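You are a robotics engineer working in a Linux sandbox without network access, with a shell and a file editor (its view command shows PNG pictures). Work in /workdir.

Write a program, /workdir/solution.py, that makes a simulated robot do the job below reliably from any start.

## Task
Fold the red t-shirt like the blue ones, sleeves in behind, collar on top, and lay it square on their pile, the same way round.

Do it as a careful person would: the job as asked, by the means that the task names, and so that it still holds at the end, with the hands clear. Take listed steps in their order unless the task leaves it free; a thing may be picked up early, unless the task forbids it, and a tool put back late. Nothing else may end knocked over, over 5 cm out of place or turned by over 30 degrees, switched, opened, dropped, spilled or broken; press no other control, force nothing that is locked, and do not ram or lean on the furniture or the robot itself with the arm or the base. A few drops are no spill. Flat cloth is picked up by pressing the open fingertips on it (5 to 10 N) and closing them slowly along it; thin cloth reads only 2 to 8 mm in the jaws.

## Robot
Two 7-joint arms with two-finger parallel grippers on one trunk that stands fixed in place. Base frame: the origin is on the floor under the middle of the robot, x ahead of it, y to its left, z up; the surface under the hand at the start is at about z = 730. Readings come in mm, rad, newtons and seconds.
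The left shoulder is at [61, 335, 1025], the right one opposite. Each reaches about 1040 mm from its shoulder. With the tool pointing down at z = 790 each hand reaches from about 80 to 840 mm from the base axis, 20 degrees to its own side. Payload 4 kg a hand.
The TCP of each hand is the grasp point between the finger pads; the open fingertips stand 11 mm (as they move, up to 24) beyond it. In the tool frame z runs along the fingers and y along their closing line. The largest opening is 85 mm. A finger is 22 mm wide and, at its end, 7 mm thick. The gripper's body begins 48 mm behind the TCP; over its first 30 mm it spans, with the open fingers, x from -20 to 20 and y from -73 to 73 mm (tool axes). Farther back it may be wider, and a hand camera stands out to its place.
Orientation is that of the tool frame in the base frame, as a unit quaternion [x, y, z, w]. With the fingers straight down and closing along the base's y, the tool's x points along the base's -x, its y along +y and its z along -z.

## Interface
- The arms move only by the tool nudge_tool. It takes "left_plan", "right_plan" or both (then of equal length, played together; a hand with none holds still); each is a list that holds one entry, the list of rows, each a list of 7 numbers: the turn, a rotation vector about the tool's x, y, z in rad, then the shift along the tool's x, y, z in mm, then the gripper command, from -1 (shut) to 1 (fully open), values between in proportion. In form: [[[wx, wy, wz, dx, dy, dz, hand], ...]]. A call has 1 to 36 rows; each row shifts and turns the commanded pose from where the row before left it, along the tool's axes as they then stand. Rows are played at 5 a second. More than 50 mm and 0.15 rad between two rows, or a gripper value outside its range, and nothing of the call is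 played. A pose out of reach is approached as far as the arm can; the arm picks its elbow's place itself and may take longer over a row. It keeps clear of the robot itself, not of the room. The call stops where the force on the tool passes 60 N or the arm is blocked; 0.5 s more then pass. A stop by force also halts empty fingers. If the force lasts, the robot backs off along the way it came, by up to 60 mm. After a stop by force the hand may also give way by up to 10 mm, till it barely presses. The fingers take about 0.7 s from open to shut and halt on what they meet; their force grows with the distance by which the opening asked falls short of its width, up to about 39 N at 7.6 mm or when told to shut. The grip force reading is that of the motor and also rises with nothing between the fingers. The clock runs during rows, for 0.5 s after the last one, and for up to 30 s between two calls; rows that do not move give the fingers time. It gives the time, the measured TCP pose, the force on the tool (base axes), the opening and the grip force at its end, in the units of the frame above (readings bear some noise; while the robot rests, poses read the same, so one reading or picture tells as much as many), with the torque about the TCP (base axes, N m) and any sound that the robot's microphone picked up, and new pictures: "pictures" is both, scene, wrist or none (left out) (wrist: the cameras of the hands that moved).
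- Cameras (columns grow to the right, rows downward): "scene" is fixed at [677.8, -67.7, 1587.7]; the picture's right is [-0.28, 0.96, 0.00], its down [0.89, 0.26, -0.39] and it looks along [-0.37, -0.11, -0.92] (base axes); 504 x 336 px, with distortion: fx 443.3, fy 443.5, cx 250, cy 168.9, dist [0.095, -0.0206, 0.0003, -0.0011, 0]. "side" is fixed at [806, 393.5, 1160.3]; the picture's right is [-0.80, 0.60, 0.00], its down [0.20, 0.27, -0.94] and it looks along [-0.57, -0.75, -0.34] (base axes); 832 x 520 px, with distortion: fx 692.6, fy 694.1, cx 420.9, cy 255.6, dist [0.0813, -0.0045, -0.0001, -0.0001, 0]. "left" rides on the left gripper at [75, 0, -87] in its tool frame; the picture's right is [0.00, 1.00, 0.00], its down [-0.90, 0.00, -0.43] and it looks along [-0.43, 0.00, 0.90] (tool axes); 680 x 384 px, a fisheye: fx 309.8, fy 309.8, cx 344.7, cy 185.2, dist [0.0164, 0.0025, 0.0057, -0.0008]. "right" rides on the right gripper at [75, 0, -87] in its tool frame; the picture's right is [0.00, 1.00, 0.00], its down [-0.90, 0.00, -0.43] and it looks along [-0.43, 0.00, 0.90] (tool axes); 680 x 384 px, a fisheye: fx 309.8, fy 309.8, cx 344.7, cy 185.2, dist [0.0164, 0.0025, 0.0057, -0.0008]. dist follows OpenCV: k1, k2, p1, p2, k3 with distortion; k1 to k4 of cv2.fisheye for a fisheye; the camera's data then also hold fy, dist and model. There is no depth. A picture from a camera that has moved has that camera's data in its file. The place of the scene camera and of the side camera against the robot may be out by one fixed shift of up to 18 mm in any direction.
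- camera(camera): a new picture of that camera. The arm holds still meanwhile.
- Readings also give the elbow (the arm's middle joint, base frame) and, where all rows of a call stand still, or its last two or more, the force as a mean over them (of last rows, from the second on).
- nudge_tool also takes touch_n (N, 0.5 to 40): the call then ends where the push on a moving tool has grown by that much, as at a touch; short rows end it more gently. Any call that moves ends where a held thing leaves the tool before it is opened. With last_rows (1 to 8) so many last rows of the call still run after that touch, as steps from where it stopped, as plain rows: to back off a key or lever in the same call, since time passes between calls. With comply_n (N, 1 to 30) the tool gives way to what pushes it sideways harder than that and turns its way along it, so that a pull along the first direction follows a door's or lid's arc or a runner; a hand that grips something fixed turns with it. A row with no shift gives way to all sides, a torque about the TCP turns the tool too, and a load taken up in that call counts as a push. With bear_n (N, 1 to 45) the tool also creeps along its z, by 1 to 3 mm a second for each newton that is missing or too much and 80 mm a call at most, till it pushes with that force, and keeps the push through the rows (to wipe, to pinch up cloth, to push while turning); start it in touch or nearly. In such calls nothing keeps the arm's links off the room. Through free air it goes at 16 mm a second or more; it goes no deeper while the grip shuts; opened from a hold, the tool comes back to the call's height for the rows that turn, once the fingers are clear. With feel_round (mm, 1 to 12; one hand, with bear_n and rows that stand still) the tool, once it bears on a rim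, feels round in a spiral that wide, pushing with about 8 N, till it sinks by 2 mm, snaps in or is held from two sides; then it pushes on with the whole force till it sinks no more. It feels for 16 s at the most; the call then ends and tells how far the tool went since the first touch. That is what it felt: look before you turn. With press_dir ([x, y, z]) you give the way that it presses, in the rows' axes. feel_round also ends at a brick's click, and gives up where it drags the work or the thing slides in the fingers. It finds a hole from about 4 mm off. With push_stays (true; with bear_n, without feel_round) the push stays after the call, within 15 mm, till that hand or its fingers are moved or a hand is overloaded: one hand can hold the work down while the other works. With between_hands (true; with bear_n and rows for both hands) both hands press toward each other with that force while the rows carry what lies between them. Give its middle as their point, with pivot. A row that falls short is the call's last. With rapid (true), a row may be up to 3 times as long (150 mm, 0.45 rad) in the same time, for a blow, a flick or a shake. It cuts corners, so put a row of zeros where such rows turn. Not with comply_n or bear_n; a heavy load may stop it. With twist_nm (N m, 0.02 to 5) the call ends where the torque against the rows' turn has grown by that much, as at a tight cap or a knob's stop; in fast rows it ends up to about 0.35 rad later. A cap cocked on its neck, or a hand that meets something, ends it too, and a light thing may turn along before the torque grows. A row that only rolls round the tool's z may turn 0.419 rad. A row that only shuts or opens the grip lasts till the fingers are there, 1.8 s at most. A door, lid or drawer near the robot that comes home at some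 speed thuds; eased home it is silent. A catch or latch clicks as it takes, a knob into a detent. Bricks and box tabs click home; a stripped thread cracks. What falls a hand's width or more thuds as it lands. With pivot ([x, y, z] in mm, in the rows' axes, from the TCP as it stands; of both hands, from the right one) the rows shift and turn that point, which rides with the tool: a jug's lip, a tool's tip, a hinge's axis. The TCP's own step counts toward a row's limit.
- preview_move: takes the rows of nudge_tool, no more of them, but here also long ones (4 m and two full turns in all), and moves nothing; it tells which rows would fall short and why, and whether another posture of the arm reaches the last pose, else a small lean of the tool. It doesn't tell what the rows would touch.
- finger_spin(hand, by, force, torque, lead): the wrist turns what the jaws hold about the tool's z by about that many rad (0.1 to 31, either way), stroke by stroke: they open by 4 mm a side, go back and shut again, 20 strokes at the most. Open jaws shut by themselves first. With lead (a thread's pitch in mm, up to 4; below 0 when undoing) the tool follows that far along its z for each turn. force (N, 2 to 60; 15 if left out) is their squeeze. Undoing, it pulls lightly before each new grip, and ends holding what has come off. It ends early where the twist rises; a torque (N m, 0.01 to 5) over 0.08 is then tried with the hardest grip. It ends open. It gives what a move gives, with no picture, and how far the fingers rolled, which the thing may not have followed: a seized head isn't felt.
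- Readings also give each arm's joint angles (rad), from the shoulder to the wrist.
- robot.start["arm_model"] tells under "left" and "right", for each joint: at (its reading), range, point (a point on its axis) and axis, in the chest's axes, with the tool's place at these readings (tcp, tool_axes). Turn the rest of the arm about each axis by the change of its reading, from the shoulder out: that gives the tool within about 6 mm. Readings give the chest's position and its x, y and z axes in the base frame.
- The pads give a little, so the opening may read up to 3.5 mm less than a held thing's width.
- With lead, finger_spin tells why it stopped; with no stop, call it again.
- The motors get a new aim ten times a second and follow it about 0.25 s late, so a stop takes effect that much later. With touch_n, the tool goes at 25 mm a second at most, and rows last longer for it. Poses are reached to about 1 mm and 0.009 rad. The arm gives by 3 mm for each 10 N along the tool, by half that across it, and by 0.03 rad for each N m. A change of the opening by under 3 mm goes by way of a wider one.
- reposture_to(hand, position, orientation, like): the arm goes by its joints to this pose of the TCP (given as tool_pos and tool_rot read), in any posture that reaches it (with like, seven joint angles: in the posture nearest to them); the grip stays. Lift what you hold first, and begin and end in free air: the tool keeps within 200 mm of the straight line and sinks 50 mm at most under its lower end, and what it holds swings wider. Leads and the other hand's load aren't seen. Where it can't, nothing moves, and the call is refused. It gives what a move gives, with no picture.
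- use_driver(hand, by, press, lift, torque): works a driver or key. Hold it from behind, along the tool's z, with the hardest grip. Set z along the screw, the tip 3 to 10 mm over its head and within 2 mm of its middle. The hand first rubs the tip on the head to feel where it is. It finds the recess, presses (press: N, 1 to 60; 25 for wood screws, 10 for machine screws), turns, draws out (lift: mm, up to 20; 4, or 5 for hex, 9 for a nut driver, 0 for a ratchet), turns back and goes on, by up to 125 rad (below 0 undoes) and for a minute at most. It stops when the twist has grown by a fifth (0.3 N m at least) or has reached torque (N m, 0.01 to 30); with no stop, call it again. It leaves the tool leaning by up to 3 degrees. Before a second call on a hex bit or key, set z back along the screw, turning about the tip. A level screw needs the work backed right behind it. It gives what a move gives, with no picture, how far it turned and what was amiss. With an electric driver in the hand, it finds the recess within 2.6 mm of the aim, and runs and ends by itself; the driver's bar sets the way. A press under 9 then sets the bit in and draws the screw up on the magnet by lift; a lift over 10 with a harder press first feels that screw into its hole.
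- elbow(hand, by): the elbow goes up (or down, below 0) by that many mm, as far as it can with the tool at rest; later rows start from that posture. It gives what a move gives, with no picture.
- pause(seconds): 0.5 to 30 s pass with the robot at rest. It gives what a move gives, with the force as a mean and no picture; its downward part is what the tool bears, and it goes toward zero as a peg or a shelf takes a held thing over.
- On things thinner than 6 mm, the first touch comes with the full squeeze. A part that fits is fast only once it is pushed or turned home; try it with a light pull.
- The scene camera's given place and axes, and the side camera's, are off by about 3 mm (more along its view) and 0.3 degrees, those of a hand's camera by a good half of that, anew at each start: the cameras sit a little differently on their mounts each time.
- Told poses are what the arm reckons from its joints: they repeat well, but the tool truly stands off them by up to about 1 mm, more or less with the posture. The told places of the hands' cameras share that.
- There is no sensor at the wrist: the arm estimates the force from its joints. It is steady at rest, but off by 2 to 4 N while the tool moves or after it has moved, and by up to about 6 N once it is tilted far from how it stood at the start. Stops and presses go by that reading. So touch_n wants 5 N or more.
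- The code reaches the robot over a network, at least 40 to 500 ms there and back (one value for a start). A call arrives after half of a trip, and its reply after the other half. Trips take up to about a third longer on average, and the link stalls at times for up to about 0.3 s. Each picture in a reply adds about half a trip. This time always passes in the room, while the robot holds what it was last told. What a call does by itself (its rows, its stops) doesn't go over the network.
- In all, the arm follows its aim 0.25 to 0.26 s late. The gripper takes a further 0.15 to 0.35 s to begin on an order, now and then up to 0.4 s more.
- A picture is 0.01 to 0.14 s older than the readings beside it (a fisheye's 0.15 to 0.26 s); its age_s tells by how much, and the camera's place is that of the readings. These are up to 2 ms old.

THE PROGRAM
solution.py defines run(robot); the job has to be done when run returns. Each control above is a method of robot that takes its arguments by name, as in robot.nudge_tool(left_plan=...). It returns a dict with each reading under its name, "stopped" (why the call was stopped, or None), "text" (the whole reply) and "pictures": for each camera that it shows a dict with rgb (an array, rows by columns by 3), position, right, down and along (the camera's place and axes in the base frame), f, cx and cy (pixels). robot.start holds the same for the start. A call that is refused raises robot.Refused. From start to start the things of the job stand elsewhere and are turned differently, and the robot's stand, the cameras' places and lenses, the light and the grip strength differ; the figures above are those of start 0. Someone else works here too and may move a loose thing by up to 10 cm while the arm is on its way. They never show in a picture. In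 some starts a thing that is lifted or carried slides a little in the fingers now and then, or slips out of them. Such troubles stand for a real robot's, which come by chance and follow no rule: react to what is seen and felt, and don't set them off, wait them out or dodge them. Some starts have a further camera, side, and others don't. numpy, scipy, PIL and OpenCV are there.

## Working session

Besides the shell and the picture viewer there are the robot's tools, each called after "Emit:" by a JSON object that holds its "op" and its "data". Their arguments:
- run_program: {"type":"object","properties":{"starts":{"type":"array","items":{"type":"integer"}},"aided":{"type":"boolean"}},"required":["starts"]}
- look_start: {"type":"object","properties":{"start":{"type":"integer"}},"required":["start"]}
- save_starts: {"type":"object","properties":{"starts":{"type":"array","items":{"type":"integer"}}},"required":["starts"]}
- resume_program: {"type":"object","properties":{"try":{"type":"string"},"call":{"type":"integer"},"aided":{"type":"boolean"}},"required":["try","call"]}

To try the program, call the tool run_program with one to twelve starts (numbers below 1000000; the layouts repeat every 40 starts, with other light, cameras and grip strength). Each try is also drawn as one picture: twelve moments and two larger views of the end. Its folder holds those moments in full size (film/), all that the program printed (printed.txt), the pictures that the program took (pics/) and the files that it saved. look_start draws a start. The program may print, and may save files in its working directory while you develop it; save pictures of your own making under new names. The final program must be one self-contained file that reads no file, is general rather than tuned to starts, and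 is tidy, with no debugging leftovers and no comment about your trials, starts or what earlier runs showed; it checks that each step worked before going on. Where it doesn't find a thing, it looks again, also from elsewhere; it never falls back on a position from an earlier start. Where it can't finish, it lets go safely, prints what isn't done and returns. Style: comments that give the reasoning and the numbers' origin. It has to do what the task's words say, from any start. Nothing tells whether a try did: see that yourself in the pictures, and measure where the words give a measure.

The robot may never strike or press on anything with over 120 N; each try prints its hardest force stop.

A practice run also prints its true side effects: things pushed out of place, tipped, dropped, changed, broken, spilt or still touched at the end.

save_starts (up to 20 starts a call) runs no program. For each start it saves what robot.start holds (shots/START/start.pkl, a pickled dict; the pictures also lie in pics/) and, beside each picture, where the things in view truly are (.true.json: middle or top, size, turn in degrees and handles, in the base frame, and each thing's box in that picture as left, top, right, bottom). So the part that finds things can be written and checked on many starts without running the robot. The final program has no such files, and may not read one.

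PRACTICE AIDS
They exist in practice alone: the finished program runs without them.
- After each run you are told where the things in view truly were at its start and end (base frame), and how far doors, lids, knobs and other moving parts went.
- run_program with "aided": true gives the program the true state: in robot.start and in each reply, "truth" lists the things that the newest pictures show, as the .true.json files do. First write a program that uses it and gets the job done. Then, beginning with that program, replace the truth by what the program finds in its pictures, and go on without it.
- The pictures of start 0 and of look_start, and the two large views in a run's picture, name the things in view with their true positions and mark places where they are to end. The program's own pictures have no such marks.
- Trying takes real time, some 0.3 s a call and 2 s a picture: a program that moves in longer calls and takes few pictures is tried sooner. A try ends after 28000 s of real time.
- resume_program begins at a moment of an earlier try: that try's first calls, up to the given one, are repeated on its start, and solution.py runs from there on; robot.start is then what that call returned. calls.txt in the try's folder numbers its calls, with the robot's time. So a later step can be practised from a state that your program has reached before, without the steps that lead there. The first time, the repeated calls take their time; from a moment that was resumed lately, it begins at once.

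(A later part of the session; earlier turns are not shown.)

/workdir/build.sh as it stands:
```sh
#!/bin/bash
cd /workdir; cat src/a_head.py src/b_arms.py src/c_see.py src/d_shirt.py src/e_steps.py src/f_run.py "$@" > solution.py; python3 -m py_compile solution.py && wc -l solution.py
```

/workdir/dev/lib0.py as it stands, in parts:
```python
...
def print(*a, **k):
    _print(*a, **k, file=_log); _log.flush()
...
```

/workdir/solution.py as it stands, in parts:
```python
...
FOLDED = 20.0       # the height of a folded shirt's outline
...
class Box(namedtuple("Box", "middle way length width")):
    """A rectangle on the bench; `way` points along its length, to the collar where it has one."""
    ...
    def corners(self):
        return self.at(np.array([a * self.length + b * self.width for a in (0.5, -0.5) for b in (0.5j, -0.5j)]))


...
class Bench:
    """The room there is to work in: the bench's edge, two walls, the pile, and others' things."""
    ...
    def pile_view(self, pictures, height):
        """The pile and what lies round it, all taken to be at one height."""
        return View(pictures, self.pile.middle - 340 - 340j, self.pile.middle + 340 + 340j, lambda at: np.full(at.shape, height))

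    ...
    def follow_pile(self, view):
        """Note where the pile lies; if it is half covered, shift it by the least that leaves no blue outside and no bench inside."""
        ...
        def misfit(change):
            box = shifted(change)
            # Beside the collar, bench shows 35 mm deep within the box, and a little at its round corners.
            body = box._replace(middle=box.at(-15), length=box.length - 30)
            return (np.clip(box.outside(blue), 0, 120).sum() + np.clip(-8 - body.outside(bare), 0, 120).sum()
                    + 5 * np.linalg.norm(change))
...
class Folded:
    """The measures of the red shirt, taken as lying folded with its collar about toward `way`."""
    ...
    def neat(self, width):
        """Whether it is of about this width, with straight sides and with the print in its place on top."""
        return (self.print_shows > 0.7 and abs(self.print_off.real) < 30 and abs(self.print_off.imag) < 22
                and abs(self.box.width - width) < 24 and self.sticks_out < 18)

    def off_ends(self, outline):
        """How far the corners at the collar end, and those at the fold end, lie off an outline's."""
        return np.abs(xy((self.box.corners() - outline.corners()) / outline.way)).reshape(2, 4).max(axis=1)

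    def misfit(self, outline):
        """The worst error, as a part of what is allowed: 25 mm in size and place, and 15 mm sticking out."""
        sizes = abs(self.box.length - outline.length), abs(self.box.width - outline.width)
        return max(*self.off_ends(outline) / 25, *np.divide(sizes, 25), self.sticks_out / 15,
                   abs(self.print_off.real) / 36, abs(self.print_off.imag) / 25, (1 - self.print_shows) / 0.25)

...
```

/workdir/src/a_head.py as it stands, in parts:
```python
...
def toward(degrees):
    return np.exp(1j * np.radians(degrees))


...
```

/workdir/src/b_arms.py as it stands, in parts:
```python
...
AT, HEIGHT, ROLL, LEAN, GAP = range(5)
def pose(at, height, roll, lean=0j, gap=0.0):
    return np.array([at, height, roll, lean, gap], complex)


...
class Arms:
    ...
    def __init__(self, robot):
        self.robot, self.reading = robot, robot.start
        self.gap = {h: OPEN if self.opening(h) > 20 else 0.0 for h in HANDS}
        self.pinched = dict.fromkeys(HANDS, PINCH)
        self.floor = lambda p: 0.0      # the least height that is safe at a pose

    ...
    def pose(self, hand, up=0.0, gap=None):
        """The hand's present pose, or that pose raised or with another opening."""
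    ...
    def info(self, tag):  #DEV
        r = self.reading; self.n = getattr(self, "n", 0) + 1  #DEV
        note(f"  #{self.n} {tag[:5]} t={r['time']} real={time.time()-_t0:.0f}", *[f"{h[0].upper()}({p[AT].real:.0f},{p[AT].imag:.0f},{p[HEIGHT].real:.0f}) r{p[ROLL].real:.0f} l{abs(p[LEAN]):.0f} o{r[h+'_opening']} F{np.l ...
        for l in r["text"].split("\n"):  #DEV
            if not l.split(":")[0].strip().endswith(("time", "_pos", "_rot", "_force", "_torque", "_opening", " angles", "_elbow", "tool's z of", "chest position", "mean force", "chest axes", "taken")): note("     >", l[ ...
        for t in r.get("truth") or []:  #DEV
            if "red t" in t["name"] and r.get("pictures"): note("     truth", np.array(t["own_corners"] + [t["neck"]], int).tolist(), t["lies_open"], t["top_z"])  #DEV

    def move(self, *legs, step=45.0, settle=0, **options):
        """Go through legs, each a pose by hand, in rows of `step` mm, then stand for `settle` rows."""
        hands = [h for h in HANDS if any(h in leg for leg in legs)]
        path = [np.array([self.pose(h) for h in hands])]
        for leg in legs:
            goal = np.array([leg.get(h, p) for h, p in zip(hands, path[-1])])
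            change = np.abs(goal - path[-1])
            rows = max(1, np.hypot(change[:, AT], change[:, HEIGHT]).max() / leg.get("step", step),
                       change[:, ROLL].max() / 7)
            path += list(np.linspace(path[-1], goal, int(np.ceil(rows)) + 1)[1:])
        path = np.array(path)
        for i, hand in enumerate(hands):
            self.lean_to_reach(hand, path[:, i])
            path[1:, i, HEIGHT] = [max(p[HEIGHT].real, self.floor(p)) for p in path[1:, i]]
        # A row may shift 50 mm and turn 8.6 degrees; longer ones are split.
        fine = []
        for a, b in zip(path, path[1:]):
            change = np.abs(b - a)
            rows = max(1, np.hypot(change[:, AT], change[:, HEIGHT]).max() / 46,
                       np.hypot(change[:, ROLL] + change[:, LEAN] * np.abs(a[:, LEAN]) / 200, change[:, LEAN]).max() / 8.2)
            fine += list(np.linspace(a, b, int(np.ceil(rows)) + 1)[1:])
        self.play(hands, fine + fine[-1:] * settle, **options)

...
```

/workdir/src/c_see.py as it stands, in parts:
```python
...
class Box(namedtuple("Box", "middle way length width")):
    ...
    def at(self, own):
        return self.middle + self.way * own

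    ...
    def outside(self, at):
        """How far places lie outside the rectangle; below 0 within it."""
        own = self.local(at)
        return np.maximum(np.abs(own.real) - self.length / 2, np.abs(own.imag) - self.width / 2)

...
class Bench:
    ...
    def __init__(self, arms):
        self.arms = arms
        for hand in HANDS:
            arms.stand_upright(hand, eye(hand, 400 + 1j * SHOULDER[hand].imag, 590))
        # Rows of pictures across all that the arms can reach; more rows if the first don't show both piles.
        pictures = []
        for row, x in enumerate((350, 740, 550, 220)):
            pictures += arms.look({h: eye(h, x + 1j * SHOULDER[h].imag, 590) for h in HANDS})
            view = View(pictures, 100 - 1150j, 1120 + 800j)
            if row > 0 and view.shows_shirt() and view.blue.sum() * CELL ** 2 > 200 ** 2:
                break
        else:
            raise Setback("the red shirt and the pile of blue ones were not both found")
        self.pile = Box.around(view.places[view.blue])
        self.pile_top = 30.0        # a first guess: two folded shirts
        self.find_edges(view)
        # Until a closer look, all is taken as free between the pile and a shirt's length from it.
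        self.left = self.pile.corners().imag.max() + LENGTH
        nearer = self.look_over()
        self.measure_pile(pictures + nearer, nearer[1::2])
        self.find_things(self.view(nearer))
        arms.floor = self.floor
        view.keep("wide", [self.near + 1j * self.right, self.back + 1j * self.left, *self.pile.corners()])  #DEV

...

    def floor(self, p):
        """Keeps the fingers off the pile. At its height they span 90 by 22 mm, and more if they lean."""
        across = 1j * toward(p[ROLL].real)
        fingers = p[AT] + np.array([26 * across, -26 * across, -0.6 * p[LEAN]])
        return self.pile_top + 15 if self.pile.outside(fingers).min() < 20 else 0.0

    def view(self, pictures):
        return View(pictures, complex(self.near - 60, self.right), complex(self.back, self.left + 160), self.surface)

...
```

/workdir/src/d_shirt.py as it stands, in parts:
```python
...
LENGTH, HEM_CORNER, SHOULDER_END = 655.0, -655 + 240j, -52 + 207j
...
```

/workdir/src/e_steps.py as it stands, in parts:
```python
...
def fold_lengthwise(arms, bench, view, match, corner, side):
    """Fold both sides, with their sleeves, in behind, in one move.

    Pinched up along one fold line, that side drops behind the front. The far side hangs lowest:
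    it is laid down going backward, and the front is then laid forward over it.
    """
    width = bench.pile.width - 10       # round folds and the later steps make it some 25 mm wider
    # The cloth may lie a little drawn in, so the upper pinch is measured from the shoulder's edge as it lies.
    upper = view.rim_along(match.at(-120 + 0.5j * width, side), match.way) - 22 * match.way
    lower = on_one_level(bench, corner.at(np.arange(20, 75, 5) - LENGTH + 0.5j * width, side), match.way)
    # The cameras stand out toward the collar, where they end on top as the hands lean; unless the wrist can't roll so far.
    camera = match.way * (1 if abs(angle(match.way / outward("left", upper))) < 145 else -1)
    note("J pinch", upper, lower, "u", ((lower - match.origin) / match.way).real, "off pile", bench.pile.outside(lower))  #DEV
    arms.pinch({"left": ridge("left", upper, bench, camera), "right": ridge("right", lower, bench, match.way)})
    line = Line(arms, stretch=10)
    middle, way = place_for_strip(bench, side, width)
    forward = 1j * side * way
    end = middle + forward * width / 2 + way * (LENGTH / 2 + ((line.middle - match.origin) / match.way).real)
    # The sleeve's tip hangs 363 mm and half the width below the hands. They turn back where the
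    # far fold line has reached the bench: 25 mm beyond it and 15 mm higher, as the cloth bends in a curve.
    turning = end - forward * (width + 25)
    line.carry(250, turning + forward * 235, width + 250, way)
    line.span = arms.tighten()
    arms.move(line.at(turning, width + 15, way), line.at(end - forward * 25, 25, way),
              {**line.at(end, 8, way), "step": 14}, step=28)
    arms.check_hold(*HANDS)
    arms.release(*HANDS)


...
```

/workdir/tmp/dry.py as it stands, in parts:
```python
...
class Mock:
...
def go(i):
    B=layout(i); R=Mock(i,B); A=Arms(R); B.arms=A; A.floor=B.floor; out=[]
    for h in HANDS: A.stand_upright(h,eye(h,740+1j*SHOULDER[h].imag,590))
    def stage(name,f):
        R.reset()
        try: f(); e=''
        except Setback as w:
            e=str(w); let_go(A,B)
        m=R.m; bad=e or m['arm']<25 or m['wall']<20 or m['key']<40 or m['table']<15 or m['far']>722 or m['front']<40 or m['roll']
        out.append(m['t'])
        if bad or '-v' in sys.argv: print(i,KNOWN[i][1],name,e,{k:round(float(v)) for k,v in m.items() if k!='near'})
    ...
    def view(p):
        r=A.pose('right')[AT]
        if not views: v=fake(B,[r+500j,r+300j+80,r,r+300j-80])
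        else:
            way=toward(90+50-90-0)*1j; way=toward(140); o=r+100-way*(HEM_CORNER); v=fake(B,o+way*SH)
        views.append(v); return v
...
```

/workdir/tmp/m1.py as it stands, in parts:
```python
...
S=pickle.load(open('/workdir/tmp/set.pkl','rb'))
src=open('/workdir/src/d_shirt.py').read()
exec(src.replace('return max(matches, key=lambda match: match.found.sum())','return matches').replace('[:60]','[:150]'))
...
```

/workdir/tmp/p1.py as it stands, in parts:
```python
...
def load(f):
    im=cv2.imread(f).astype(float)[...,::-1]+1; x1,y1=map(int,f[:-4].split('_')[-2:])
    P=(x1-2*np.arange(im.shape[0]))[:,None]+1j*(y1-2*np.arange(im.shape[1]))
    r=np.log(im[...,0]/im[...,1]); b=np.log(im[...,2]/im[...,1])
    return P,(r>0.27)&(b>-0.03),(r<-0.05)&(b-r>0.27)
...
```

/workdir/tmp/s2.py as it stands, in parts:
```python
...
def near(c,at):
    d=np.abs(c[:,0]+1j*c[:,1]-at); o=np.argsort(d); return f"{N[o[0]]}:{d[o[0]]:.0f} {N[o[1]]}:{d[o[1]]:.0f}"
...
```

```bash
cd /workdir && cat > tmp/ed.py <<'E'
def sub(f,a,b):
    s=open(f).read(); assert s.count(a)==1,(f,a,s.count(a)); open(f,'w').write(s.replace(a,b))
def between(f,a,b,new):
    s=open(f).read(); i=s.index(a); j=s.index(b,i); open(f,'w').write(s[:i]+new+s[j:])
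A,B,C,D,E,F=['/workdir/src/'+n+'.py' for n in ('a_head','b_arms','c_see','d_shirt','e_steps','f_run')]
E
python3 - <<'E'
exec(open('tmp/ed.py').read())
sub(B,'''        self.floor = lambda p: 0.0      # the least height that is safe at a pose''','''        self.cleared = lambda p: p      # the nearest pose that is clear of the room, once that is known''')
sub(B,'''            path[1:, i, HEIGHT] = [max(p[HEIGHT].real, self.floor(p)) for p in path[1:, i]]''','''            path[1:, i] = [self.cleared(p) for p in path[1:, i]]''')
sub(C,'arms.floor = self.floor','arms.cleared = self.cleared')
between(C,'    def floor(self, p):','    def view(self','''    def cleared(self, p):
        """A pose, raised where the fingers would meet the pile, and leaned where the gripper would meet the side wall."""
        # At the pile's height the fingers span 90 by 22 mm, and more if they lean.
        across = 1j * toward(p[ROLL].real)
        fingers = p[AT] + np.array([26 * across, -26 * across, -0.6 * p[LEAN]])
        floor = self.pile_top + 15 if self.pile.outside(fingers).min() < 20 else 0.0
        # The knuckles stand out by up to 73 mm, 70 mm above the fingertips.
        lack = self.right + 77 - p[AT].imag
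        sideways = min(p[LEAN].imag, -np.degrees(np.arcsin(min(lack / 70, 0.6)))) if lack > 0 else p[LEAN].imag
        return pose(p[AT], max(p[HEIGHT].real, floor), p[ROLL], complex(p[LEAN].real, sideways), p[GAP])

''')
sub(B,'''f"ey{r['right_elbow'][1]:.0f}")''','''f"ey{r['right_elbow'][1]:.0f}")''')
sub('tmp/dry.py','A.floor=B.floor','A.cleared=B.cleared')
sub('tmp/dry.py',"m['wall']<20","m['wall']<0")
E
./build.sh && python3 tmp/dry.py
```

```text
1227 solution.py
6 [331, 70] cross  {'arm': 7, 'wall': 120, 'key': 223, 'table': 79, 'far': 715, 't': 18, 'roll': 0, 'lean': 25, 'front': 359}
6 [331, 70] survey  {'arm': 25, 'wall': 193, 'key': 332, 'table': 212, 'far': 698, 't': 6, 'roll': 0, 'lean': 28, 'front': 309}
20 [331, 170] lay  {'arm': -2, 'wall': 25, 'key': 167, 'table': 66, 'far': 715, 't': 20, 'roll': 0, 'lean': 48, 'front': 369}
20 [331, 170] mend-1  {'arm': 23, 'wall': 44, 'key': 275, 'table': 82, 'far': 715, 't': 15, 'roll': 0, 'lean': 38, 'front': 406}
28 [331, 320] mend-1  {'arm': 3, 'wall': 16, 'key': 268, 'table': 82, 'far': 715, 't': 15, 'roll': 0, 'lean': 24, 'front': 333}
[ 6. 67.  5. 29.  5. 14.  5. 28.  7. 18.  6. 20.  6. 15.  7. 15.  6.]
```

```bash
cd /workdir && ls runs/029_start91/pics runs/028_start91/pics runs/021_start91/pics| tr '\n' ' '; cat runs/029_start91/pics/*right.json | head -c 700; cat > tmp/off.py <<'E'
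import os,sys,json,glob,re,numpy as np,cv2
os.chdir('/workdir/tmp')
exec(open('/workdir/solution.py').read())
def note(*a): print(*[np.round(v, 1) if isinstance(v, (float, complex, np.ndarray, np.floating)) else v for v in a])
def loadp(f):
    j=json.load(open(f[:-4]+'.json')); p={k:(np.array(v) if isinstance(v,list) else v) for k,v in j.items()}; p['rgb']=cv2.imread(f)[...,::-1].copy(); return p
def wrist(d): return [f for f in sorted(glob.glob(f'/workdir/runs/{d}/pics/*.png')) if f.endswith(('left.png','right.png'))]
def bench_of(d):
    L=open(f'/workdir/runs/{d}/log.txt').read(); B=Bench.__new__(Bench)
    w=re.search(r'bench near.*',L).group(0).split(); B.near,B.back,B.right,B.left=[float(w[i]) for i in (2,4,6,8)]
    w=re.search(r'pile measured.*',L).group(0).split(); B.pile=Box(complex(w[2]),toward(float(w[3])),float(w[4]),float(w[5])); B.pile_top=float(w[7]); B.things=np.array([])
    return B
E
cat > tmp/t1.py <<'E'
exec(open('/workdir/tmp/off.py').read())
B=bench_of('015_start91'); print(B.pile,B.pile_top)
W=wrist('029_start91'); print([os.path.basename(f) for f in W])
for S in (W[-8:-4],W[-4:],wrist('028_start91')[-8:-4]):
    P=[loadp(f) for f in S]
    B.follow_pile(B.pile_view(P[1::2],B.pile_top)); top=B.pile_view(P[1::2],B.pile_top+FOLDED)
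    o=B.pile._replace(length=B.pile.length+12,width=B.pile.width+12)
    l=Folded(top,o.way); print(l.misfit(o),l.off_ends(o),np.round((l.box.corners()-o.corners())/o.way))
    l=Folded(B.view(P),toward(28)); print(l.neat(o.width))
E
python3 tmp/t1.py
```

```text
runs/021_start91/pics: 077_left.json 077_left.png 077_right.json 077_right.png 080_left.json 080_left.png 080_right.json 080_right.png 082_left.json 082_left.png 082_right.json 082_right.png 086_left.json 086_left.png 086_right.json 086_right.png 087_left.json 087_left.png 087_right.json 087_right.png 091_left.json 091_left.png 091_right.json 091_right.png 092_left.json 092_left.png 092_right.json 092_right.png 101_left.json 101_left.png 101_right.json 101_right.png 102_left.json 102_left.png 102_right.json 102_right.png  runs/028_start91/pics: 104_left.json 104_left.png 104_right.json 104_right.png 107_left.json 107_left.png 107_right.json 107_right.png 108_left.json 108_left.png 108_right.json 108_right.png 112_left.json 112_left.png 112_right.json 112_right.png 113_left.json 113_left.png 113_right.json 113_right.png 117_left.json 117_left.png 117_right.json 117_right.png 118_left.json 118_left.png 118_right.json 118_right.png 123_side.json 123_side.png 125_side.json 125_side.png 127_side.json 127_side.png 129_side.json 129_side.png 133_left.json 133_left.png 133_right.json 133_right.png 134_left.json 134_left.png 134_right.json 134_right.png  runs/029_start91/pics: 134_left.json 134_left.png 134_right.json 134_right.png 135_left.json 135_left.png 135_right.json 135_right.png 140_side.json 140_side.png 143_side.json 143_side.png 148_left.json 148_left.png 148_right.json 148_right.png 149_left.json 149_left.png 149_right.json 149_right.png 151_side.json 151_side.png {"position": [354.7, -274.6, 1250.0], "right":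 [0.1975, -0.9803, 0.0012], "down": [-0.9741, -0.1962, 0.1125], "along": [-0.11, -0.0234, -0.9936], "f": 309.8, "cx": 344.7, "cy": 185.2, "fy": 309.8, "dist": [0.0164, 0.0025, 0.0057, -0.0008], "model": "fisheye", "age_s": 0.176}{"position": [665.6, -274.5, 1247.1], "right": [0.1038, -0.9946, 0.0002], "down": [-0.9875, -0.103, 0.1192], "along": [-0.1185, -0.0126, -0.9929], "f": 309.8, "cx": 344.7, "cy": 185.2, "fy": 309.8, "dist": [0.0164, 0.0025, 0.0057, -0.0008], "model": "fisheye", "age_s": 0.19}{"position": [355.1, -274.7, 1250.0], "right": [0.2006, -0.9796, -0.0003], "down": [-0.9733, -0.1993, 0.1134], "along": [-0.1111, -0.0225, -0.9936], "Box(middle=(489.7-274.8j), way=np.complex128(0.9957246981845821+0.09237058744656158j), length=364.1, width=276.7) 32.3
['134_left.png', '134_right.png', '135_left.png', '135_right.png', '148_left.png', '148_right.png', '149_left.png', '149_right.png']
pile (489.7-274.8j) 5.3
SEE box (471.7-279.6j) 6.3 318.3 317.8 sticks [12.1  7.3  2.7] print off (46.3-14.2j) 100.0
2.313454345703126 [50.21812962 20.51876889] [-50.+14.j -44.-15.j   8. +9.j  13.-21.j]
SEE box (471.6-294.2j) 5.5 319.3 312.9 sticks [1.4 4.3 2. ] print off (52.3-1.9j) 98.8
False
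pile (489.7-274.8j) 5.3
SEE box (500.5-275.9j) 8.5 353.2 306.0 sticks [4.1 6.  4.5] print off (20.6-4.5j) 99.3
1.237812677385317 [16.27433225 30.94531693] [-10.+16.j   8. -1.j  14. -4.j  31.-20.j]
SEE box (502.7-287j) 6.5 358.7 310.3 sticks [3.5 4.1 2.7] print off (22.6+3.9j) 88.8
True
pile (490.8-274.7j) 5.2 direct
SEE box (502.8-25.7j) 0.0 412.0 182.0 sticks [ 0. 62. 66.] print off (-473.8+25.7j) 0.0
13.16061062282986 [281.96433393 319.26506139] [60.+175.j 43.+282.j 26.+212.j  9.+319.j]
SEE box (508.1+112.9j) 43.1 364.0 294.5 sticks [2.8 4.1 4.4] print off (-2.9-16j) 100.0
True
```

```bash
cd /workdir && for d in runs/015_* runs/01[6-9]_start91 runs/02[0-8]_start91; do grep -h -B3 "STEP fold_across" $d/log.txt | grep SEE | tail -1 | sed "s|^|$d |"; grep -h "MATCH" $d/log.txt | tail -0; grep -h -B2 "STEP fold_length" $d/log.txt | grep MATCH | cut -c1-50; done; grep -n "width = \|turning = \|line.at(turning" runs/015_start91/solution.py
```

```text
runs/015_start83 SEE box (578.1+111.8j) 49.2 679.0 289.2 fills 88.7 print (107.5+0.7j) 94.6
MATCH score 118.9 way 84.3 side -1 corner 100 shou
runs/015_start91 SEE box (557.3+171.8j) 46.0 687.3 296.3 fills 92.9 print (105.4-10.4j) 100.0
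MATCH score 110.5 way 87.6 side -1 corner 100 shou
runs/015_start92 SEE box (563.5+187.5j) 45.0 690.1 304.1 fills 89.7 print (114+1.5j) 100.0
MATCH score 115.6 way 87.3 side -1 corner 100 shou
runs/015_start93 SEE box (518.6+70.6j) 44.8 683.9 285.7 fills 89.9 print (104.7-2.2j) 94.2
MATCH score 118.5 way 84.9 side -1 corner 100 shou
MATCH score 105.3 way 86.3 side -1 corner 100 shou
runs/015_start96 SEE box (566.7+216.6j) 45.9 674.0 298.4 fills 90.6 print (94.5-12.3j) 100.0
MATCH score 116.1 way 86.6 side -1 corner 100 shou
runs/015_start98 SEE box (514.9+122.8j) 50.6 679.1 297.8 fills 91.3 print (110.6-4.1j) 100.0
MATCH score 118.2 way 86.0 side -1 corner 100 shou
runs/020_start91 SEE box (601.1+219.6j) 44.0 521.4 293.7 fills 92.3 print off (-4.5-9.9j) 100.0
runs/021_start91 SEE box (556.5+171.3j) 46.0 686.9 296.3 fills 93.0 print off (-2.1-10.7j) 100.0
runs/022_start91 SEE box (557+172.5j) 46.0 687.2 297.3 fills 92.8 print off (-4-11j) 100.0
runs/023_start91 SEE box (556.8+171.4j) 46.2 686.6 296.8 fills 92.9 print off (-2.2-10.5j) 100.0
runs/027_start91 SEE box (601.6+218.8j) 44.0 521.4 292.4 fills 92.5 print off (-4.2-9.3j) 100.0
905:    width = bench.pile.width + 3
919:    turning = end - forward * (width + 25)
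921:    arms.move(line.at(turning, width + 15, way), line.at(end - forward * 25, 25, way),
```

```bash
cd /workdir && python3 - <<'E'
exec(open('tmp/ed.py').read())
sub(E,'''match.at(-120 + 0.5j * width, side)''','''match.at(-120 + fold, side)''')
sub(E,'''- LENGTH + 0.5j * width, side)''','''- LENGTH + fold, side)''')
sub(E,'''later steps make it some 25 mm wider
''','''later steps make it some 25 mm wider
    fold = 1j * (width / 2 + 3)         # the pinch itself takes up a little cloth
''')
E
./build.sh && python3 tmp/dry.py 0 19
```

```text
1228 solution.py
[ 7. 67.  5. 31.  5. 14.  5. 28.  7. 18.  6. 23.  8. 25.  5. 25.  5.]
```

Emit:
{"op": "run_program", "data": {"starts": [120,122,125,127,129,133,137,138,146,148,154,157], "aided": true}}

```text
start 120: the program ran to its end; ended at 272 s after 137 calls; force stops 0; side effects: call let down tipped; call let down was pushed out of place; picture: runs/030_start120/film.png
truly, at the start (base frame, mm): red t-shirt middle [557.0, -109.0, 769.0], its own corners (two of the hem, then the upper outer ends) [[518.0, -235.0, 732.0], [540.0, -156.0, 732.0], [625.0, -119.0, 731.0], [439.0, -193.0, 731.0]], the middle of its top edge [562.0, 13.0, 732.0], 14% lying open; folded blue t-shirt middle [515.0, -469.0, 759.0], turned -91.0 degrees; folded blue t-shirt middle [532.0, -467.0, 739.0], turned -93.0 degrees; winding key middle [381.0, 320.0, 774.0], turned -90.0 degrees; blue cell middle [381.0, 380.0, 755.0], turned -90.0 degrees; duster middle [554.0, 433.0, 748.0], its own corners [[636.0, 497.0, 741.0], [645.0, 406.0, 737.0], [480.0, 439.0, 731.0], [536.0, 526.0, 731.0]], 25% lying open
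truly, at the end (base frame, mm): red t-shirt middle [534.0, 0.0, 739.0], its own corners (two of the hem, then the upper outer ends) [[686.0, -326.0, 732.0], [346.0, -333.0, 767.0], [469.0, 187.0, 738.0], [787.0, 145.0, 731.0]], the middle of its top edge [480.0, 296.0, 732.0], 68% lying open; blue cell middle [381.0, 380.0, 755.0], turned -90.0 degrees; winding key middle [376.0, 315.0, 740.0], turned -102.0 degrees; eye loupe middle [316.0, 370.0, 748.0], turned -90.0 degrees; blue cell middle [391.0, 455.0, 755.0], turned -90.0 degrees; grease pot middle [316.0, 440.0, 749.0], turned -90.0 degrees; duster middle [554.0, 433.0, 748.0], its own corners [[636.0, 497.0, 741.0], [645.0, 406.0, 737.0], [480.0, 439.0, 731.0], [536.0, 526.0, 731.0]], 25% lying open; oil bottle middle [396.0, 520.0, 766.0], turned -90.0 degrees; dust blower middle [321.0, 510.0, 774.0], turned -90.0 degrees
Trying again, since the right hand holds no cloth.
Trying again, since the left hand did not get to its place.
Trying again, since the left hand did not get to its place.
Trying again, since the left hand did not get to its place.
Trying again, since the left hand did not get to its place.
Trying again, since the left hand did not get to its place.
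Trying again, since the left hand did not get to its place.
Trying again, since the left hand did not get to its place.
Trying again, since the left hand did not get to its place.
Trying again, since the left hand did not get to its place.
Trying again, since the left hand did not get to its place.
Trying again, since the left hand did not get to its place.
Trying again, since the left hand did not get to its place.
Trying again, since the left hand did not get to its place.
Trying again, since the left hand did not get to its place.
Trying again, since the left hand did not get to its place.
Trying again, since the left hand did not get to its place.
Trying again, since the left hand did not get to its place.
Trying again, since the left hand did not get to its place.
Trying again, since the left hand did not get to its place.
Trying again, since the left hand did not get to its place.
Trying again, since the left hand did not get to its place.
Trying again, since the left hand did not get to its place.
Trying again, since the left hand did not get to its place.
Trying again, since the left hand did not get to its place.
Trying again, since the left hand did not get to its place.
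Trying again, since the left hand did not get to its place.
Trying again, since the left hand did not get to its place.
The red shirt does not lie neatly folded on the pile: it did not come right in the steps allowed.

start 122: the program ran to its end; ended at 231 s after 65 calls; force stops 0; side effects: none; picture: runs/030_start122/film.png
truly, at the start (base frame, mm): red t-shirt middle [582.0, 77.0, 769.0], its own corners (two of the hem, then the upper outer ends) [[545.0, -50.0, 732.0], [566.0, 30.0, 732.0], [651.0, 68.0, 731.0], [465.0, -9.0, 731.0]], the middle of its top edge [585.0, 199.0, 732.0], 14% lying open; folded blue t-shirt middle [544.0, -311.0, 759.0], turned -90.0 degrees; folded blue t-shirt middle [561.0, -308.0, 739.0], turned -93.0 degrees; winding key middle [431.0, 470.0, 774.0], turned -90.0 degrees; blue cell middle [431.0, 530.0, 755.0], turned -90.0 degrees
truly, at the end (base frame, mm): red t-shirt middle [598.0, 151.0, 741.0], its own corners (two of the hem, then the upper outer ends) [[441.0, -185.0, 778.0], [758.0, -160.0, 732.0], [899.0, 285.0, 731.0], [451.0, 313.0, 731.0]], the middle of its top edge [560.0, 428.0, 732.0], 67% lying open; folded blue t-shirt middle [544.0, -311.0, 759.0], turned -90.0 degrees; folded blue t-shirt middle [561.0, -308.0, 739.0], turned -93.0 degrees
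Trying again, since a move was stopped: stopped in row 20 (right hand): the held thing left the tool; the commanded pose is now the measured one.

start 125: the program ran to its end; ended at 303 s after 83 calls; force stops 0; side effects: none; picture: runs/030_start125/film.png
truly, at the start (base frame, mm): red t-shirt middle [509.0, 86.0, 769.0], its own corners (two of the hem, then the upper outer ends) [[436.0, -25.0, 732.0], [479.0, 45.0, 732.0], [572.0, 57.0, 731.0], [372.0, 37.0, 731.0]], the middle of its top edge [547.0, 201.0, 732.0], 14% lying open; folded blue t-shirt middle [551.0, -299.0, 759.0], turned -88.0 degrees; folded blue t-shirt middle [568.0, -294.0, 739.0], turned -91.0 degrees; winding key middle [381.0, 520.0, 774.0], turned -90.0 degrees; blue cell middle [381.0, 580.0, 755.0], turned -90.0 degrees; eye loupe middle [316.0, 570.0, 748.0], turned -90.0 degrees
truly, at the end (base frame, mm): red t-shirt middle [527.0, 194.0, 746.0], its own corners (two of the hem, then the upper outer ends) [[549.0, 0.0, 741.0], [406.0, 103.0, 732.0], [507.0, 448.0, 744.0], [516.0, 206.0, 741.0]], the middle of its top edge [339.0, 210.0, 756.0], 38% lying open; folded blue t-shirt middle [551.0, -299.0, 759.0], turned -88.0 degrees; folded blue t-shirt middle [568.0, -294.0, 739.0], turned -91.0 degrees

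start 127: the program ran to its end; ended at 261 s after 87 calls; force stops 0; side effects: none; picture: runs/030_start127/film.png
truly, at the start (base frame, mm): red t-shirt middle [456.0, 30.0, 769.0], its own corners (two of the hem, then the upper outer ends) [[360.0, -60.0, 732.0], [418.0, -2.0, 732.0], [511.0, -12.0, 731.0], [312.0, 15.0, 731.0]], the middle of its top edge [520.0, 133.0, 732.0], 14% lying open; folded blue t-shirt middle [525.0, -316.0, 759.0], turned -83.0 degrees; folded blue t-shirt middle [540.0, -304.0, 739.0], turned -86.0 degrees
truly, at the end (base frame, mm): red t-shirt middle [469.0, 145.0, 742.0], its own corners (two of the hem, then the upper outer ends) [[576.0, -157.0, 757.0], [311.0, -188.0, 735.0], [435.0, 327.0, 736.0], [634.0, 265.0, 731.0]], the middle of its top edge [469.0, 360.0, 736.0], 56% lying open; folded blue t-shirt middle [522.0, -318.0, 759.0], turned -82.0 degrees; folded blue t-shirt middle [537.0, -304.0, 739.0], turned -85.0 degrees
Trying again, since a move was stopped: stopped in row 3 (left hand): the held thing left the tool; the commanded pose is now the measured one.

start 129: the program ran to its end; ended at 373 s after 118 calls; force stops 0; side effects: none; picture: runs/030_start129/film.png
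truly, at the start (base frame, mm): red t-shirt middle [543.0, -49.0, 769.0], its own corners (two of the hem, then the upper outer ends) [[541.0, -182.0, 732.0], [540.0, -99.0, 732.0], [612.0, -40.0, 731.0], [453.0, -163.0, 731.0]], the middle of its top edge [514.0, 69.0, 732.0], 14% lying open; folded blue t-shirt middle [472.0, -406.0, 759.0], turned -89.0 degrees; folded blue t-shirt middle [489.0, -402.0, 739.0], turned -92.0 degrees; winding key middle [381.0, 370.0, 774.0], turned -90.0 degrees
truly, at the end (base frame, mm): red t-shirt middle [491.0, -395.0, 786.0], its own corners (two of the hem, then the upper outer ends) [[578.0, -267.0, 771.0], [537.0, -504.0, 771.0], [489.0, -515.0, 785.0], [510.0, -256.0, 775.0]], the middle of its top edge [630.0, -459.0, 771.0], 28% lying open; folded blue t-shirt middle [473.0, -406.0, 759.0], turned -90.0 degrees; folded blue t-shirt middle [489.0, -402.0, 739.0], turned -92.0 degrees
Trying again, since a move was stopped: stopped in row 4 (right hand): the held thing left the tool; the commanded pose is now the measured one.

start 133: the program ran to its end; ended at 276 s after 83 calls; force stops 0; side effects: none; picture: runs/030_start133/film.png
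truly, at the start (base frame, mm): red t-shirt middle [494.0, -59.0, 769.0], its own corners (two of the hem, then the upper outer ends) [[487.0, -191.0, 732.0], [489.0, -109.0, 732.0], [563.0, -52.0, 731.0], [400.0, -169.0, 731.0]], the middle of its top edge [470.0, 60.0, 732.0], 14% lying open; folded blue t-shirt middle [490.0, -420.0, 759.0], turned -93.0 degrees; folded blue t-shirt middle [506.0, -420.0, 739.0], turned -95.0 degrees
truly, at the end (base frame, mm): red t-shirt middle [449.0, 2.0, 743.0], its own corners (two of the hem, then the upper outer ends) [[389.0, -259.0, 787.0], [545.0, -346.0, 779.0], [777.0, 122.0, 735.0], [341.0, 236.0, 732.0]], the middle of its top edge [452.0, 303.0, 732.0], 63% lying open; folded blue t-shirt middle [490.0, -420.0, 759.0], turned -93.0 degrees; folded blue t-shirt middle [506.0, -420.0, 739.0], turned -95.0 degrees

start 137: the program ran to its end; ended at 256 s after 74 calls; force stops 0; side effects: none; picture: runs/030_start137/film.png
truly, at the start (base frame, mm): red t-shirt middle [474.0, -204.0, 769.0], its own corners (two of the hem, then the upper outer ends) [[375.0, -292.0, 732.0], [435.0, -235.0, 732.0], [527.0, -248.0, 731.0], [329.0, -215.0, 731.0]], the middle of its top edge [541.0, -103.0, 732.0], 14% lying open; folded blue t-shirt middle [532.0, -594.0, 759.0], turned -89.0 degrees; folded blue t-shirt middle [549.0, -589.0, 739.0], turned -92.0 degrees; winding key middle [381.0, 220.0, 774.0], turned -90.0 degrees; blue cell middle [381.0, 280.0, 755.0], turned -90.0 degrees; eye loupe middle [316.0, 270.0, 748.0], turned -90.0 degrees
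truly, at the end (base frame, mm): red t-shirt middle [536.0, -186.0, 742.0], its own corners (two of the hem, then the upper outer ends) [[368.0, -468.0, 808.0], [695.0, -468.0, 745.0], [859.0, -27.0, 741.0], [429.0, -14.0, 731.0]], the middle of its top edge [511.0, 112.0, 732.0], 67% lying open; folded blue t-shirt middle [532.0, -594.0, 759.0], turned -89.0 degrees; folded blue t-shirt middle [549.0, -589.0, 739.0], turned -92.0 degrees

start 138: the program ran to its end; ended at 345 s after 111 calls; force stops 0; side effects: none; picture: runs/030_start138/film.png
truly, at the start (base frame, mm): red t-shirt middle [514.0, 65.0, 769.0], its own corners (two of the hem, then the upper outer ends) [[463.0, -57.0, 732.0], [493.0, 20.0, 732.0], [582.0, 48.0, 731.0], [388.0, -7.0, 731.0]], the middle of its top edge [532.0, 185.0, 732.0], 14% lying open; folded blue t-shirt middle [416.0, -351.0, 759.0], turned -89.0 degrees; folded blue t-shirt middle [434.0, -346.0, 739.0], turned -91.0 degrees
truly, at the end (base frame, mm): red t-shirt middle [420.0, -349.0, 786.0], its own corners (two of the hem, then the upper outer ends) [[494.0, -266.0, 771.0], [497.0, -403.0, 781.0], [431.0, -434.0, 784.0], [455.0, -291.0, 791.0]], the middle of its top edge [598.0, -358.0, 771.0], 28% lying open; folded blue t-shirt middle [417.0, -351.0, 759.0], turned -89.0 degrees; folded blue t-shirt middle [434.0, -346.0, 739.0], turned -91.0 degrees

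start 146: the program ran to its end; ended at 300 s after 98 calls; force stops 0; side effects: none; picture: runs/030_start146/film.png
truly, at the start (base frame, mm): red t-shirt middle [574.0, -70.0, 769.0], its own corners (two of the hem, then the upper outer ends) [[524.0, -193.0, 732.0], [552.0, -116.0, 732.0], [641.0, -87.0, 731.0], [448.0, -144.0, 731.0]], the middle of its top edge [590.0, 50.0, 732.0], 14% lying open; folded blue t-shirt middle [570.0, -412.0, 759.0], turned -95.0 degrees; folded blue t-shirt middle [586.0, -415.0, 739.0], turned -98.0 degrees; winding key middle [381.0, 370.0, 774.0], turned -90.0 degrees
truly, at the end (base frame, mm): red t-shirt middle [566.0, 54.0, 738.0], its own corners (two of the hem, then the upper outer ends) [[237.0, -104.0, 724.0], [384.0, -227.0, 735.0], [643.0, 217.0, 740.0], [663.0, 129.0, 731.0]], the middle of its top edge [787.0, 276.0, 732.0], 56% lying open; folded blue t-shirt middle [570.0, -412.0, 759.0], turned -95.0 degrees; folded blue t-shirt middle [586.0, -415.0, 739.0], turned -98.0 degrees
Trying again, since a move was stopped: stopped in row 18 (right hand): the held thing left the tool; the commanded pose is now the measured one.

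start 148: the program ran to its end; ended at 259 s after 75 calls; force stops 0; side effects: none; picture: runs/030_start148/film.png
truly, at the start (base frame, mm): red t-shirt middle [416.0, -115.0, 769.0], its own corners (two of the hem, then the upper outer ends) [[341.0, -224.0, 732.0], [385.0, -155.0, 732.0], [478.0, -145.0, 731.0], [278.0, -161.0, 731.0]], the middle of its top edge [456.0, 0.0, 732.0], 14% lying open; folded blue t-shirt middle [435.0, -485.0, 759.0], turned -89.0 degrees; folded blue t-shirt middle [452.0, -481.0, 739.0], turned -92.0 degrees; winding key middle [331.0, 320.0, 774.0], turned -90.0 degrees; blue cell middle [331.0, 380.0, 755.0], turned -90.0 degrees; eye loupe middle [266.0, 370.0, 748.0], turned -90.0 degrees
truly, at the end (base frame, mm): red t-shirt middle [473.0, -1.0, 742.0], its own corners (two of the hem, then the upper outer ends) [[580.0, -240.0, 732.0], [293.0, -206.0, 749.0], [429.0, 158.0, 746.0], [742.0, 160.0, 743.0]], the middle of its top edge [429.0, 288.0, 732.0], 60% lying open; folded blue t-shirt middle [435.0, -485.0, 759.0], turned -89.0 degrees; folded blue t-shirt middle [452.0, -481.0, 739.0], turned -92.0 degrees

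start 154: the program ran to its end; ended at 247 s after 77 calls; force stops 0; side effects: none; picture: runs/030_start154/film.png
truly, at the start (base frame, mm): red t-shirt middle [633.0, 123.0, 769.0], its own corners (two of the hem, then the upper outer ends) [[610.0, -8.0, 732.0], [622.0, 74.0, 732.0], [702.0, 121.0, 731.0], [526.0, 24.0, 731.0]], the middle of its top edge [623.0, 244.0, 732.0], 14% lying open; folded blue t-shirt middle [697.0, -267.0, 759.0], turned -93.0 degrees; folded blue t-shirt middle [714.0, -267.0, 739.0], turned -96.0 degrees; winding key middle [481.0, 520.0, 774.0], turned -90.0 degrees; eye loupe middle [416.0, 570.0, 748.0], turned -90.0 degrees; blue cell middle [481.0, 580.0, 755.0], turned -90.0 degrees
truly, at the end (base frame, mm): red t-shirt middle [625.0, 191.0, 741.0], its own corners (two of the hem, then the upper outer ends) [[777.0, -115.0, 732.0], [477.0, -137.0, 744.0], [494.0, 356.0, 731.0], [883.0, 307.0, 731.0]], the middle of its top edge [578.0, 456.0, 732.0], 59% lying open; folded blue t-shirt middle [697.0, -267.0, 759.0], turned -93.0 degrees; folded blue t-shirt middle [714.0, -267.0, 739.0], turned -96.0 degrees

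start 157: the program ran to its end; ended at 248 s after 72 calls; force stops 0; side effects: none; picture: runs/030_start157/film.png
truly, at the start (base frame, mm): red t-shirt middle [609.0, 43.0, 769.0], its own corners (two of the hem, then the upper outer ends) [[589.0, -88.0, 732.0], [599.0, -6.0, 732.0], [679.0, 43.0, 731.0], [504.0, -57.0, 731.0]], the middle of its top edge [597.0, 164.0, 732.0], 14% lying open; winding key middle [431.0, 470.0, 774.0], turned -90.0 degrees; folded blue t-shirt middle [611.0, -309.0, 759.0], turned -98.0 degrees; blue cell middle [431.0, 530.0, 755.0], turned -90.0 degrees; folded blue t-shirt middle [628.0, -310.0, 739.0], turned -100.0 degrees; eye loupe middle [366.0, 520.0, 748.0], turned -90.0 degrees; blue cell middle [441.0, 605.0, 755.0], turned -90.0 degrees; duster middle [604.0, 583.0, 748.0], its own corners [[685.0, 647.0, 741.0], [695.0, 556.0, 737.0], [529.0, 589.0, 731.0], [586.0, 676.0, 731.0]], 25% lying open
truly, at the end (base frame, mm): red t-shirt middle [613.0, 42.0, 747.0], its own corners (two of the hem, then the upper outer ends) [[349.0, 175.0, 781.0], [459.0, 279.0, 732.0], [604.0, -249.0, 780.0], [559.0, 129.0, 735.0]], the middle of its top edge [822.0, -81.0, 734.0], 38% lying open; folded blue t-shirt middle [611.0, -310.0, 759.0], turned -98.0 degrees; folded blue t-shirt middle [627.0, -310.0, 739.0], turned -100.0 degrees
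```

```bash
cd /workdir && sed -i 's/if l.startswith(.SEE.) and float(l.split()\[7\])>80/if l.startswith("SEE") and float(l.split()[-1])>60 and float(l.split()[5])<350/' tmp/lg.py && python3 tmp/lg.py 30 | sed 's/\(!#[0-9]* the left hand did not get to its place \)\{3,\}/.../' | cut -c1-260
```

```text
030_start120 
   #12 [s51.3 w167 sd-1 c0 shy f0] open_out ['85.1', '6.5'] diag(span609 s91.7 w132 sd1 off141 y) 
   #36 [s115.0 w85 sd-1 c0 shy f90] turn_over ['7.2', '2.3'] 
   #54 [s99.4 w27 sd-1 c0 shy f0] open_out ['85.1', '0.0'] !#56 the right hand holds no cloth ...!#135 the left hand did not get to its place
030_start122 
   #12 [s48.3 w176 sd-1 c0 shy f0] open_out ['85.3', '6.8'] !#15 a move was stopped: stopped in row 20 (right hand):  
   #20 [s43.6 w-178 sd1 c0 shy f0] open_out ['85.3', '6.5'] diag(span572 s104.9 w-113 sd1 off650 N) 
   #40 [s74.6 w-122 sd-1 c0 shy f0] open_out ['85.3', '4.9'] diag(span604 s116.8 w133 sd1 off92 y)
030_start125 
   #12 [s49.8 w159 sd-1 c0 shy f0] open_out ['85.2', '4.0'] diag(span576 s100.5 w130 sd1 off134 y) 
   #37 [s117.3 w85 sd-1 c100 shy f100] fold_lengthwise ['7.2', '2.0'] 
      box (590.3+198j) 47.7 669.4 300.0 sticks [14.3  5.4  2.5] print off (2.9-16.1j) 99.6 
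   #55  fold_across ['8.0', '6.8'] 
      box (512+125.8j) 48.4 383.1 306.5 sticks [9.8 3.1 3.8] print off (-0.2-24.3j) 99.3 
   #63 [s67.4 w-14 sd-1 c0 shy f0] open_out ['85.2', '2.5'] diag(span392 s62.3 w-43 sd1 off705 y)
030_start127 
   #12 [s50.1 w144 sd-1 c0 shy f0] open_out ['85.3', '6.8'] !#19 a move was stopped: stopped in row 3 (left hand): th 
   #27 [s67.8 w-34 sd1 c0 shy f0] open_out ['85.3', '1.9'] diag(span647 s129.1 w136 sd1 off74 y) 
   #56 [s122.0 w91 sd-1 c100 shy f0] turn_over ['2.7', '3.5'] 
   #70 [s93.4 w96 sd-1 c100 shy f20] turn_over ['5.7', '6.8']
030_start129 
   #12 [s49.6 w-170 sd-1 c0 shy f0] open_out ['85.3', '4.3'] diag(span667 s91.8 w124 sd1 off89 y) 
   #37 [s126.7 w87 sd-1 c100 shy f100] fold_lengthwise ['4.3', '4.7'] 
      box (544.7+45.8j) 31.6 690.5 290.6 sticks [12.   3.5  6.5] print off (-1.2-19.9j) 100.0 
   #54  fold_across ['6.5', '6.5'] 
      box (461-11.7j) 31.0 379.4 299.8 sticks [3.4 5.1 1.7] print off (4.7-22j) 99.4 
   #62 [s66.8 w92 sd1 c0 shy f6] open_out ['85.3', '7.9'] !#65 a move was stopped: stopped in row 4 (right hand): t 
      box (460.3-14.6j) 32.0 380.1 301.0 sticks [2.1 8.7 1.7] print off (4.2-18.9j) 99.7 
   #71  lay_on_pile ['7.2', '8.3'] 
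      box (445.5-401.5j) -2.6 321.2 306.3 sticks [13.6  1.7  3. ] print off (67.6-20.8j) 100.0 
   PACKET misfit 246.2 [-47.7 +3.2j -61.5-12.8j   3.4+17.7j -10.5 +1.7j] mends 0 
   #82  lay_end_anew ['4.3', '6.5'] 
      box (482.2-408j) 1.7 360.8 309.6 sticks [ 3.4 10.   3.2] print off (46.5-15.1j) 96.1 
   PACKET misfit 129.1 [-2.6+10.8j  6.4 -8.7j  8.8 +0.4j 17.7-19.1j] mends 1 
   #91  lay_end_anew ['5.0', '6.1'] 
      box (478.1-405.3j) 1.5 348.7 315.1 sticks [ 5.3 12.5  3.5] print off (63.7-12.8j) 84.9 
   PACKET misfit 176.8 [-12.4+15.6j  -4.2 -9.4j  11.1 +6.5j  19.3-18.4j] mends 2 
   #100  lay_end_anew ['6.8', '6.8'] 
      box (491.6-398.9j) -0.0 342.0 318.0 sticks [ 2. 10.  2.] print off (69.8-9.8j) 71.2 
   PACKET misfit 194.0 [ 2.+19.j  2. -9.j 32.+19.j 32. -9.j] mends 3 
   #109  lay_end_anew ['7.2', '6.5'] 
      box (493-392.5j) -6.1 328.2 334.3 sticks [13.3  8.8  3.7] print off (87.7-13.3j) 62.2 
   PACKET misfit 243.7 [ 13.3+15.2j -22.1-27.2j  59. +50.j   23.5 +7.6j] mends 4
030_start133 
   #12 [s54.7 w-175 sd-1 c0 shy f0] open_out ['85.2', '7.2'] diag(span650 s114.7 w126 sd1 off103 y) 
   #36 [s120.9 w86 sd-1 c0 shy f100] open_out ['85.2', '5.5'] diag(span461 s83.0 w121 sd1 off209 y) 
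   #58 [s78.1 w159 sd1 c0 shy f0] open_out ['85.2', '6.0'] diag(span519 s107.2 w114 sd1 off197 y)
030_start137 
   #12 [s52.7 w142 sd-1 c0 shy f0] open_out ['85.1', '4.0'] diag(span572 s67.1 w-104 sd-1 off681 y) 
   #32 [s89.7 w-111 sd1 c0 shy f0] open_out ['84.8', '2.9'] diag(span588 s61.4 w99 sd1 off92 y) 
   #52 [s71.0 w60 sd-1 c0 shy f0] open_out ['85.1', '6.1'] diag(span544 s99.9 w120 sd1 off165 y)
030_start138 
   #12 [s51.2 w168 sd-1 c0 shy f0] open_out ['85.1', '6.4'] diag(span626 s79.0 w134 sd1 off132 y) 
   #37 [s113.9 w88 sd-1 c100 shy f87] fold_lengthwise ['6.7', '2.9'] 
      box (502.6+105.5j) 33.4 684.8 273.0 sticks [ 4.   4.  15.4] print off (-5.5-6.9j) 100.0 
   #54  fold_across ['8.0', '8.3'] 
      box (416+46.6j) 30.4 374.5 282.4 sticks [6.7 3.4 2.5] print off (6.5-15.5j) 100.0 
   #62  lay_on_pile ['6.4', '8.8'] 
      box (395.8-350.7j) 1.5 332.4 288.5 sticks [9.7 2.8 3.7] print off (50-12.9j) 100.0 
   PACKET misfit 191.8 [-47.9+1.7j -43.2-1.j   -5.2-3.8j  -0.4-6.5j] mends 0 
   #74  lay_end_anew ['6.7', '8.0'] 
      box (429.5-350.8j) 1.6 365.1 283.1 sticks [6.  2.2 2.6] print off (33.9-6.9j) 97.8 
   PACKET misfit 94.1 [ 1.7-0.5j  7.3+2.1j 11.8-7.8j 17.4-5.1j] mends 1 
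   #83  lay_end_anew ['8.0', '8.0'] 
      box (431.3-346.8j) 1.4 364.9 291.3 sticks [9.4 2.6 3.1] print off (36-3.7j) 84.2 
   PACKET misfit 99.9 [ 4. +6.8j  8.5+1.3j 14.2+1.2j 18.7-4.3j] mends 2 
   #92  lay_end_anew ['8.0', '5.6'] 
      box (434.3-344.2j) 1.5 362.7 296.6 sticks [9.2 2.9 4. ] print off (43.6-0.2j) 77.2 
   PACKET misfit 121.1 [ 5.8+12.2j 10.7 +1.4j 18.2 +6.2j 23.1 -4.6j] mends 3 
   #102  lay_end_anew ['8.8', '6.4'] 
      box (432.5-351.9j) 5.6 346.9 309.9 sticks [ 1.7 16.2  3.2] print off (65.5+10.3j) 68.0 
   PACKET misfit 181.9 [-15.9+22.9j  11.3 -0.1j  13.7 -7.7j  40.9-30.6j] mends 4
030_start146 
   #12 [s50.6 w169 sd-1 c0 shy f0] open_out ['85.2', '6.8'] !#15 a move was stopped: stopped in row 18 (right hand):  
   #20 [s49.0 w87 sd1 c0 shy f0] open_out ['85.2', '6.5'] diag(span628 s129.9 w-138 sd1 off544 y) 
   #40 [s82.0 w-128 sd-1 c0 shy f0] open_out ['84.9', '3.1'] diag(span606 s115.3 w141 sd1 off142 y) 
   #63 [s95.5 w91 sd-1 c0 shy f0] turn_over ['3.1', '3.1'] 
   #84 [s107.3 w94 sd-1 c100 shy f60] fold_lengthwise ['3.7', '3.7'] 
      box (557+45.9j) 45.4 689.7 298.4 sticks [8.3 4.7 4.1] print off (-9.4-31.5j) 100.0
030_start148 
   #12 [s51.8 w150 sd-1 c0 shy f0] open_out ['85.2', '2.8'] diag(span591 s84.1 w-3 sd-1 off392 N) 
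   #32 [s84.2 w3 sd-1 c100 shN f0] open_out ['85.2', '6.0'] diag(span655 s95.3 w135 sd1 off156 y) 
   #58 [s112.1 w89 sd-1 c0 shy f100] turn_over ['2.8', '4.0']
030_start154 
   #12 [s53.7 w173 sd-1 c0 shy f0] open_out ['85.2', '6.8'] diag(span601 s83.3 w128 sd1 off131 y) 
   #35 [s109.0 w86 sd-1 c0 shy f91] turn_over ['3.2', '2.7'] 
   #53 [s74.8 w94 sd-1 c0 shy f0] open_out ['85.2', '5.3'] diag(span571 s75.4 w115 sd1 off108 y)
030_start157 
   #12 [s51.6 w-177 sd-1 c0 shy f0] open_out ['85.2', '6.0'] diag(span683 s95.5 w130 sd1 off98 y) 
   #38 [s120.2 w95 sd-1 c0 shy f100] turn_over ['5.2', '2.8'] 
   #52 [s83.9 w96 sd-1 c100 shy f0] open_out ['85.2', '2.8'] diag(span643 s82.5 w94 sd1 off183 y)
```

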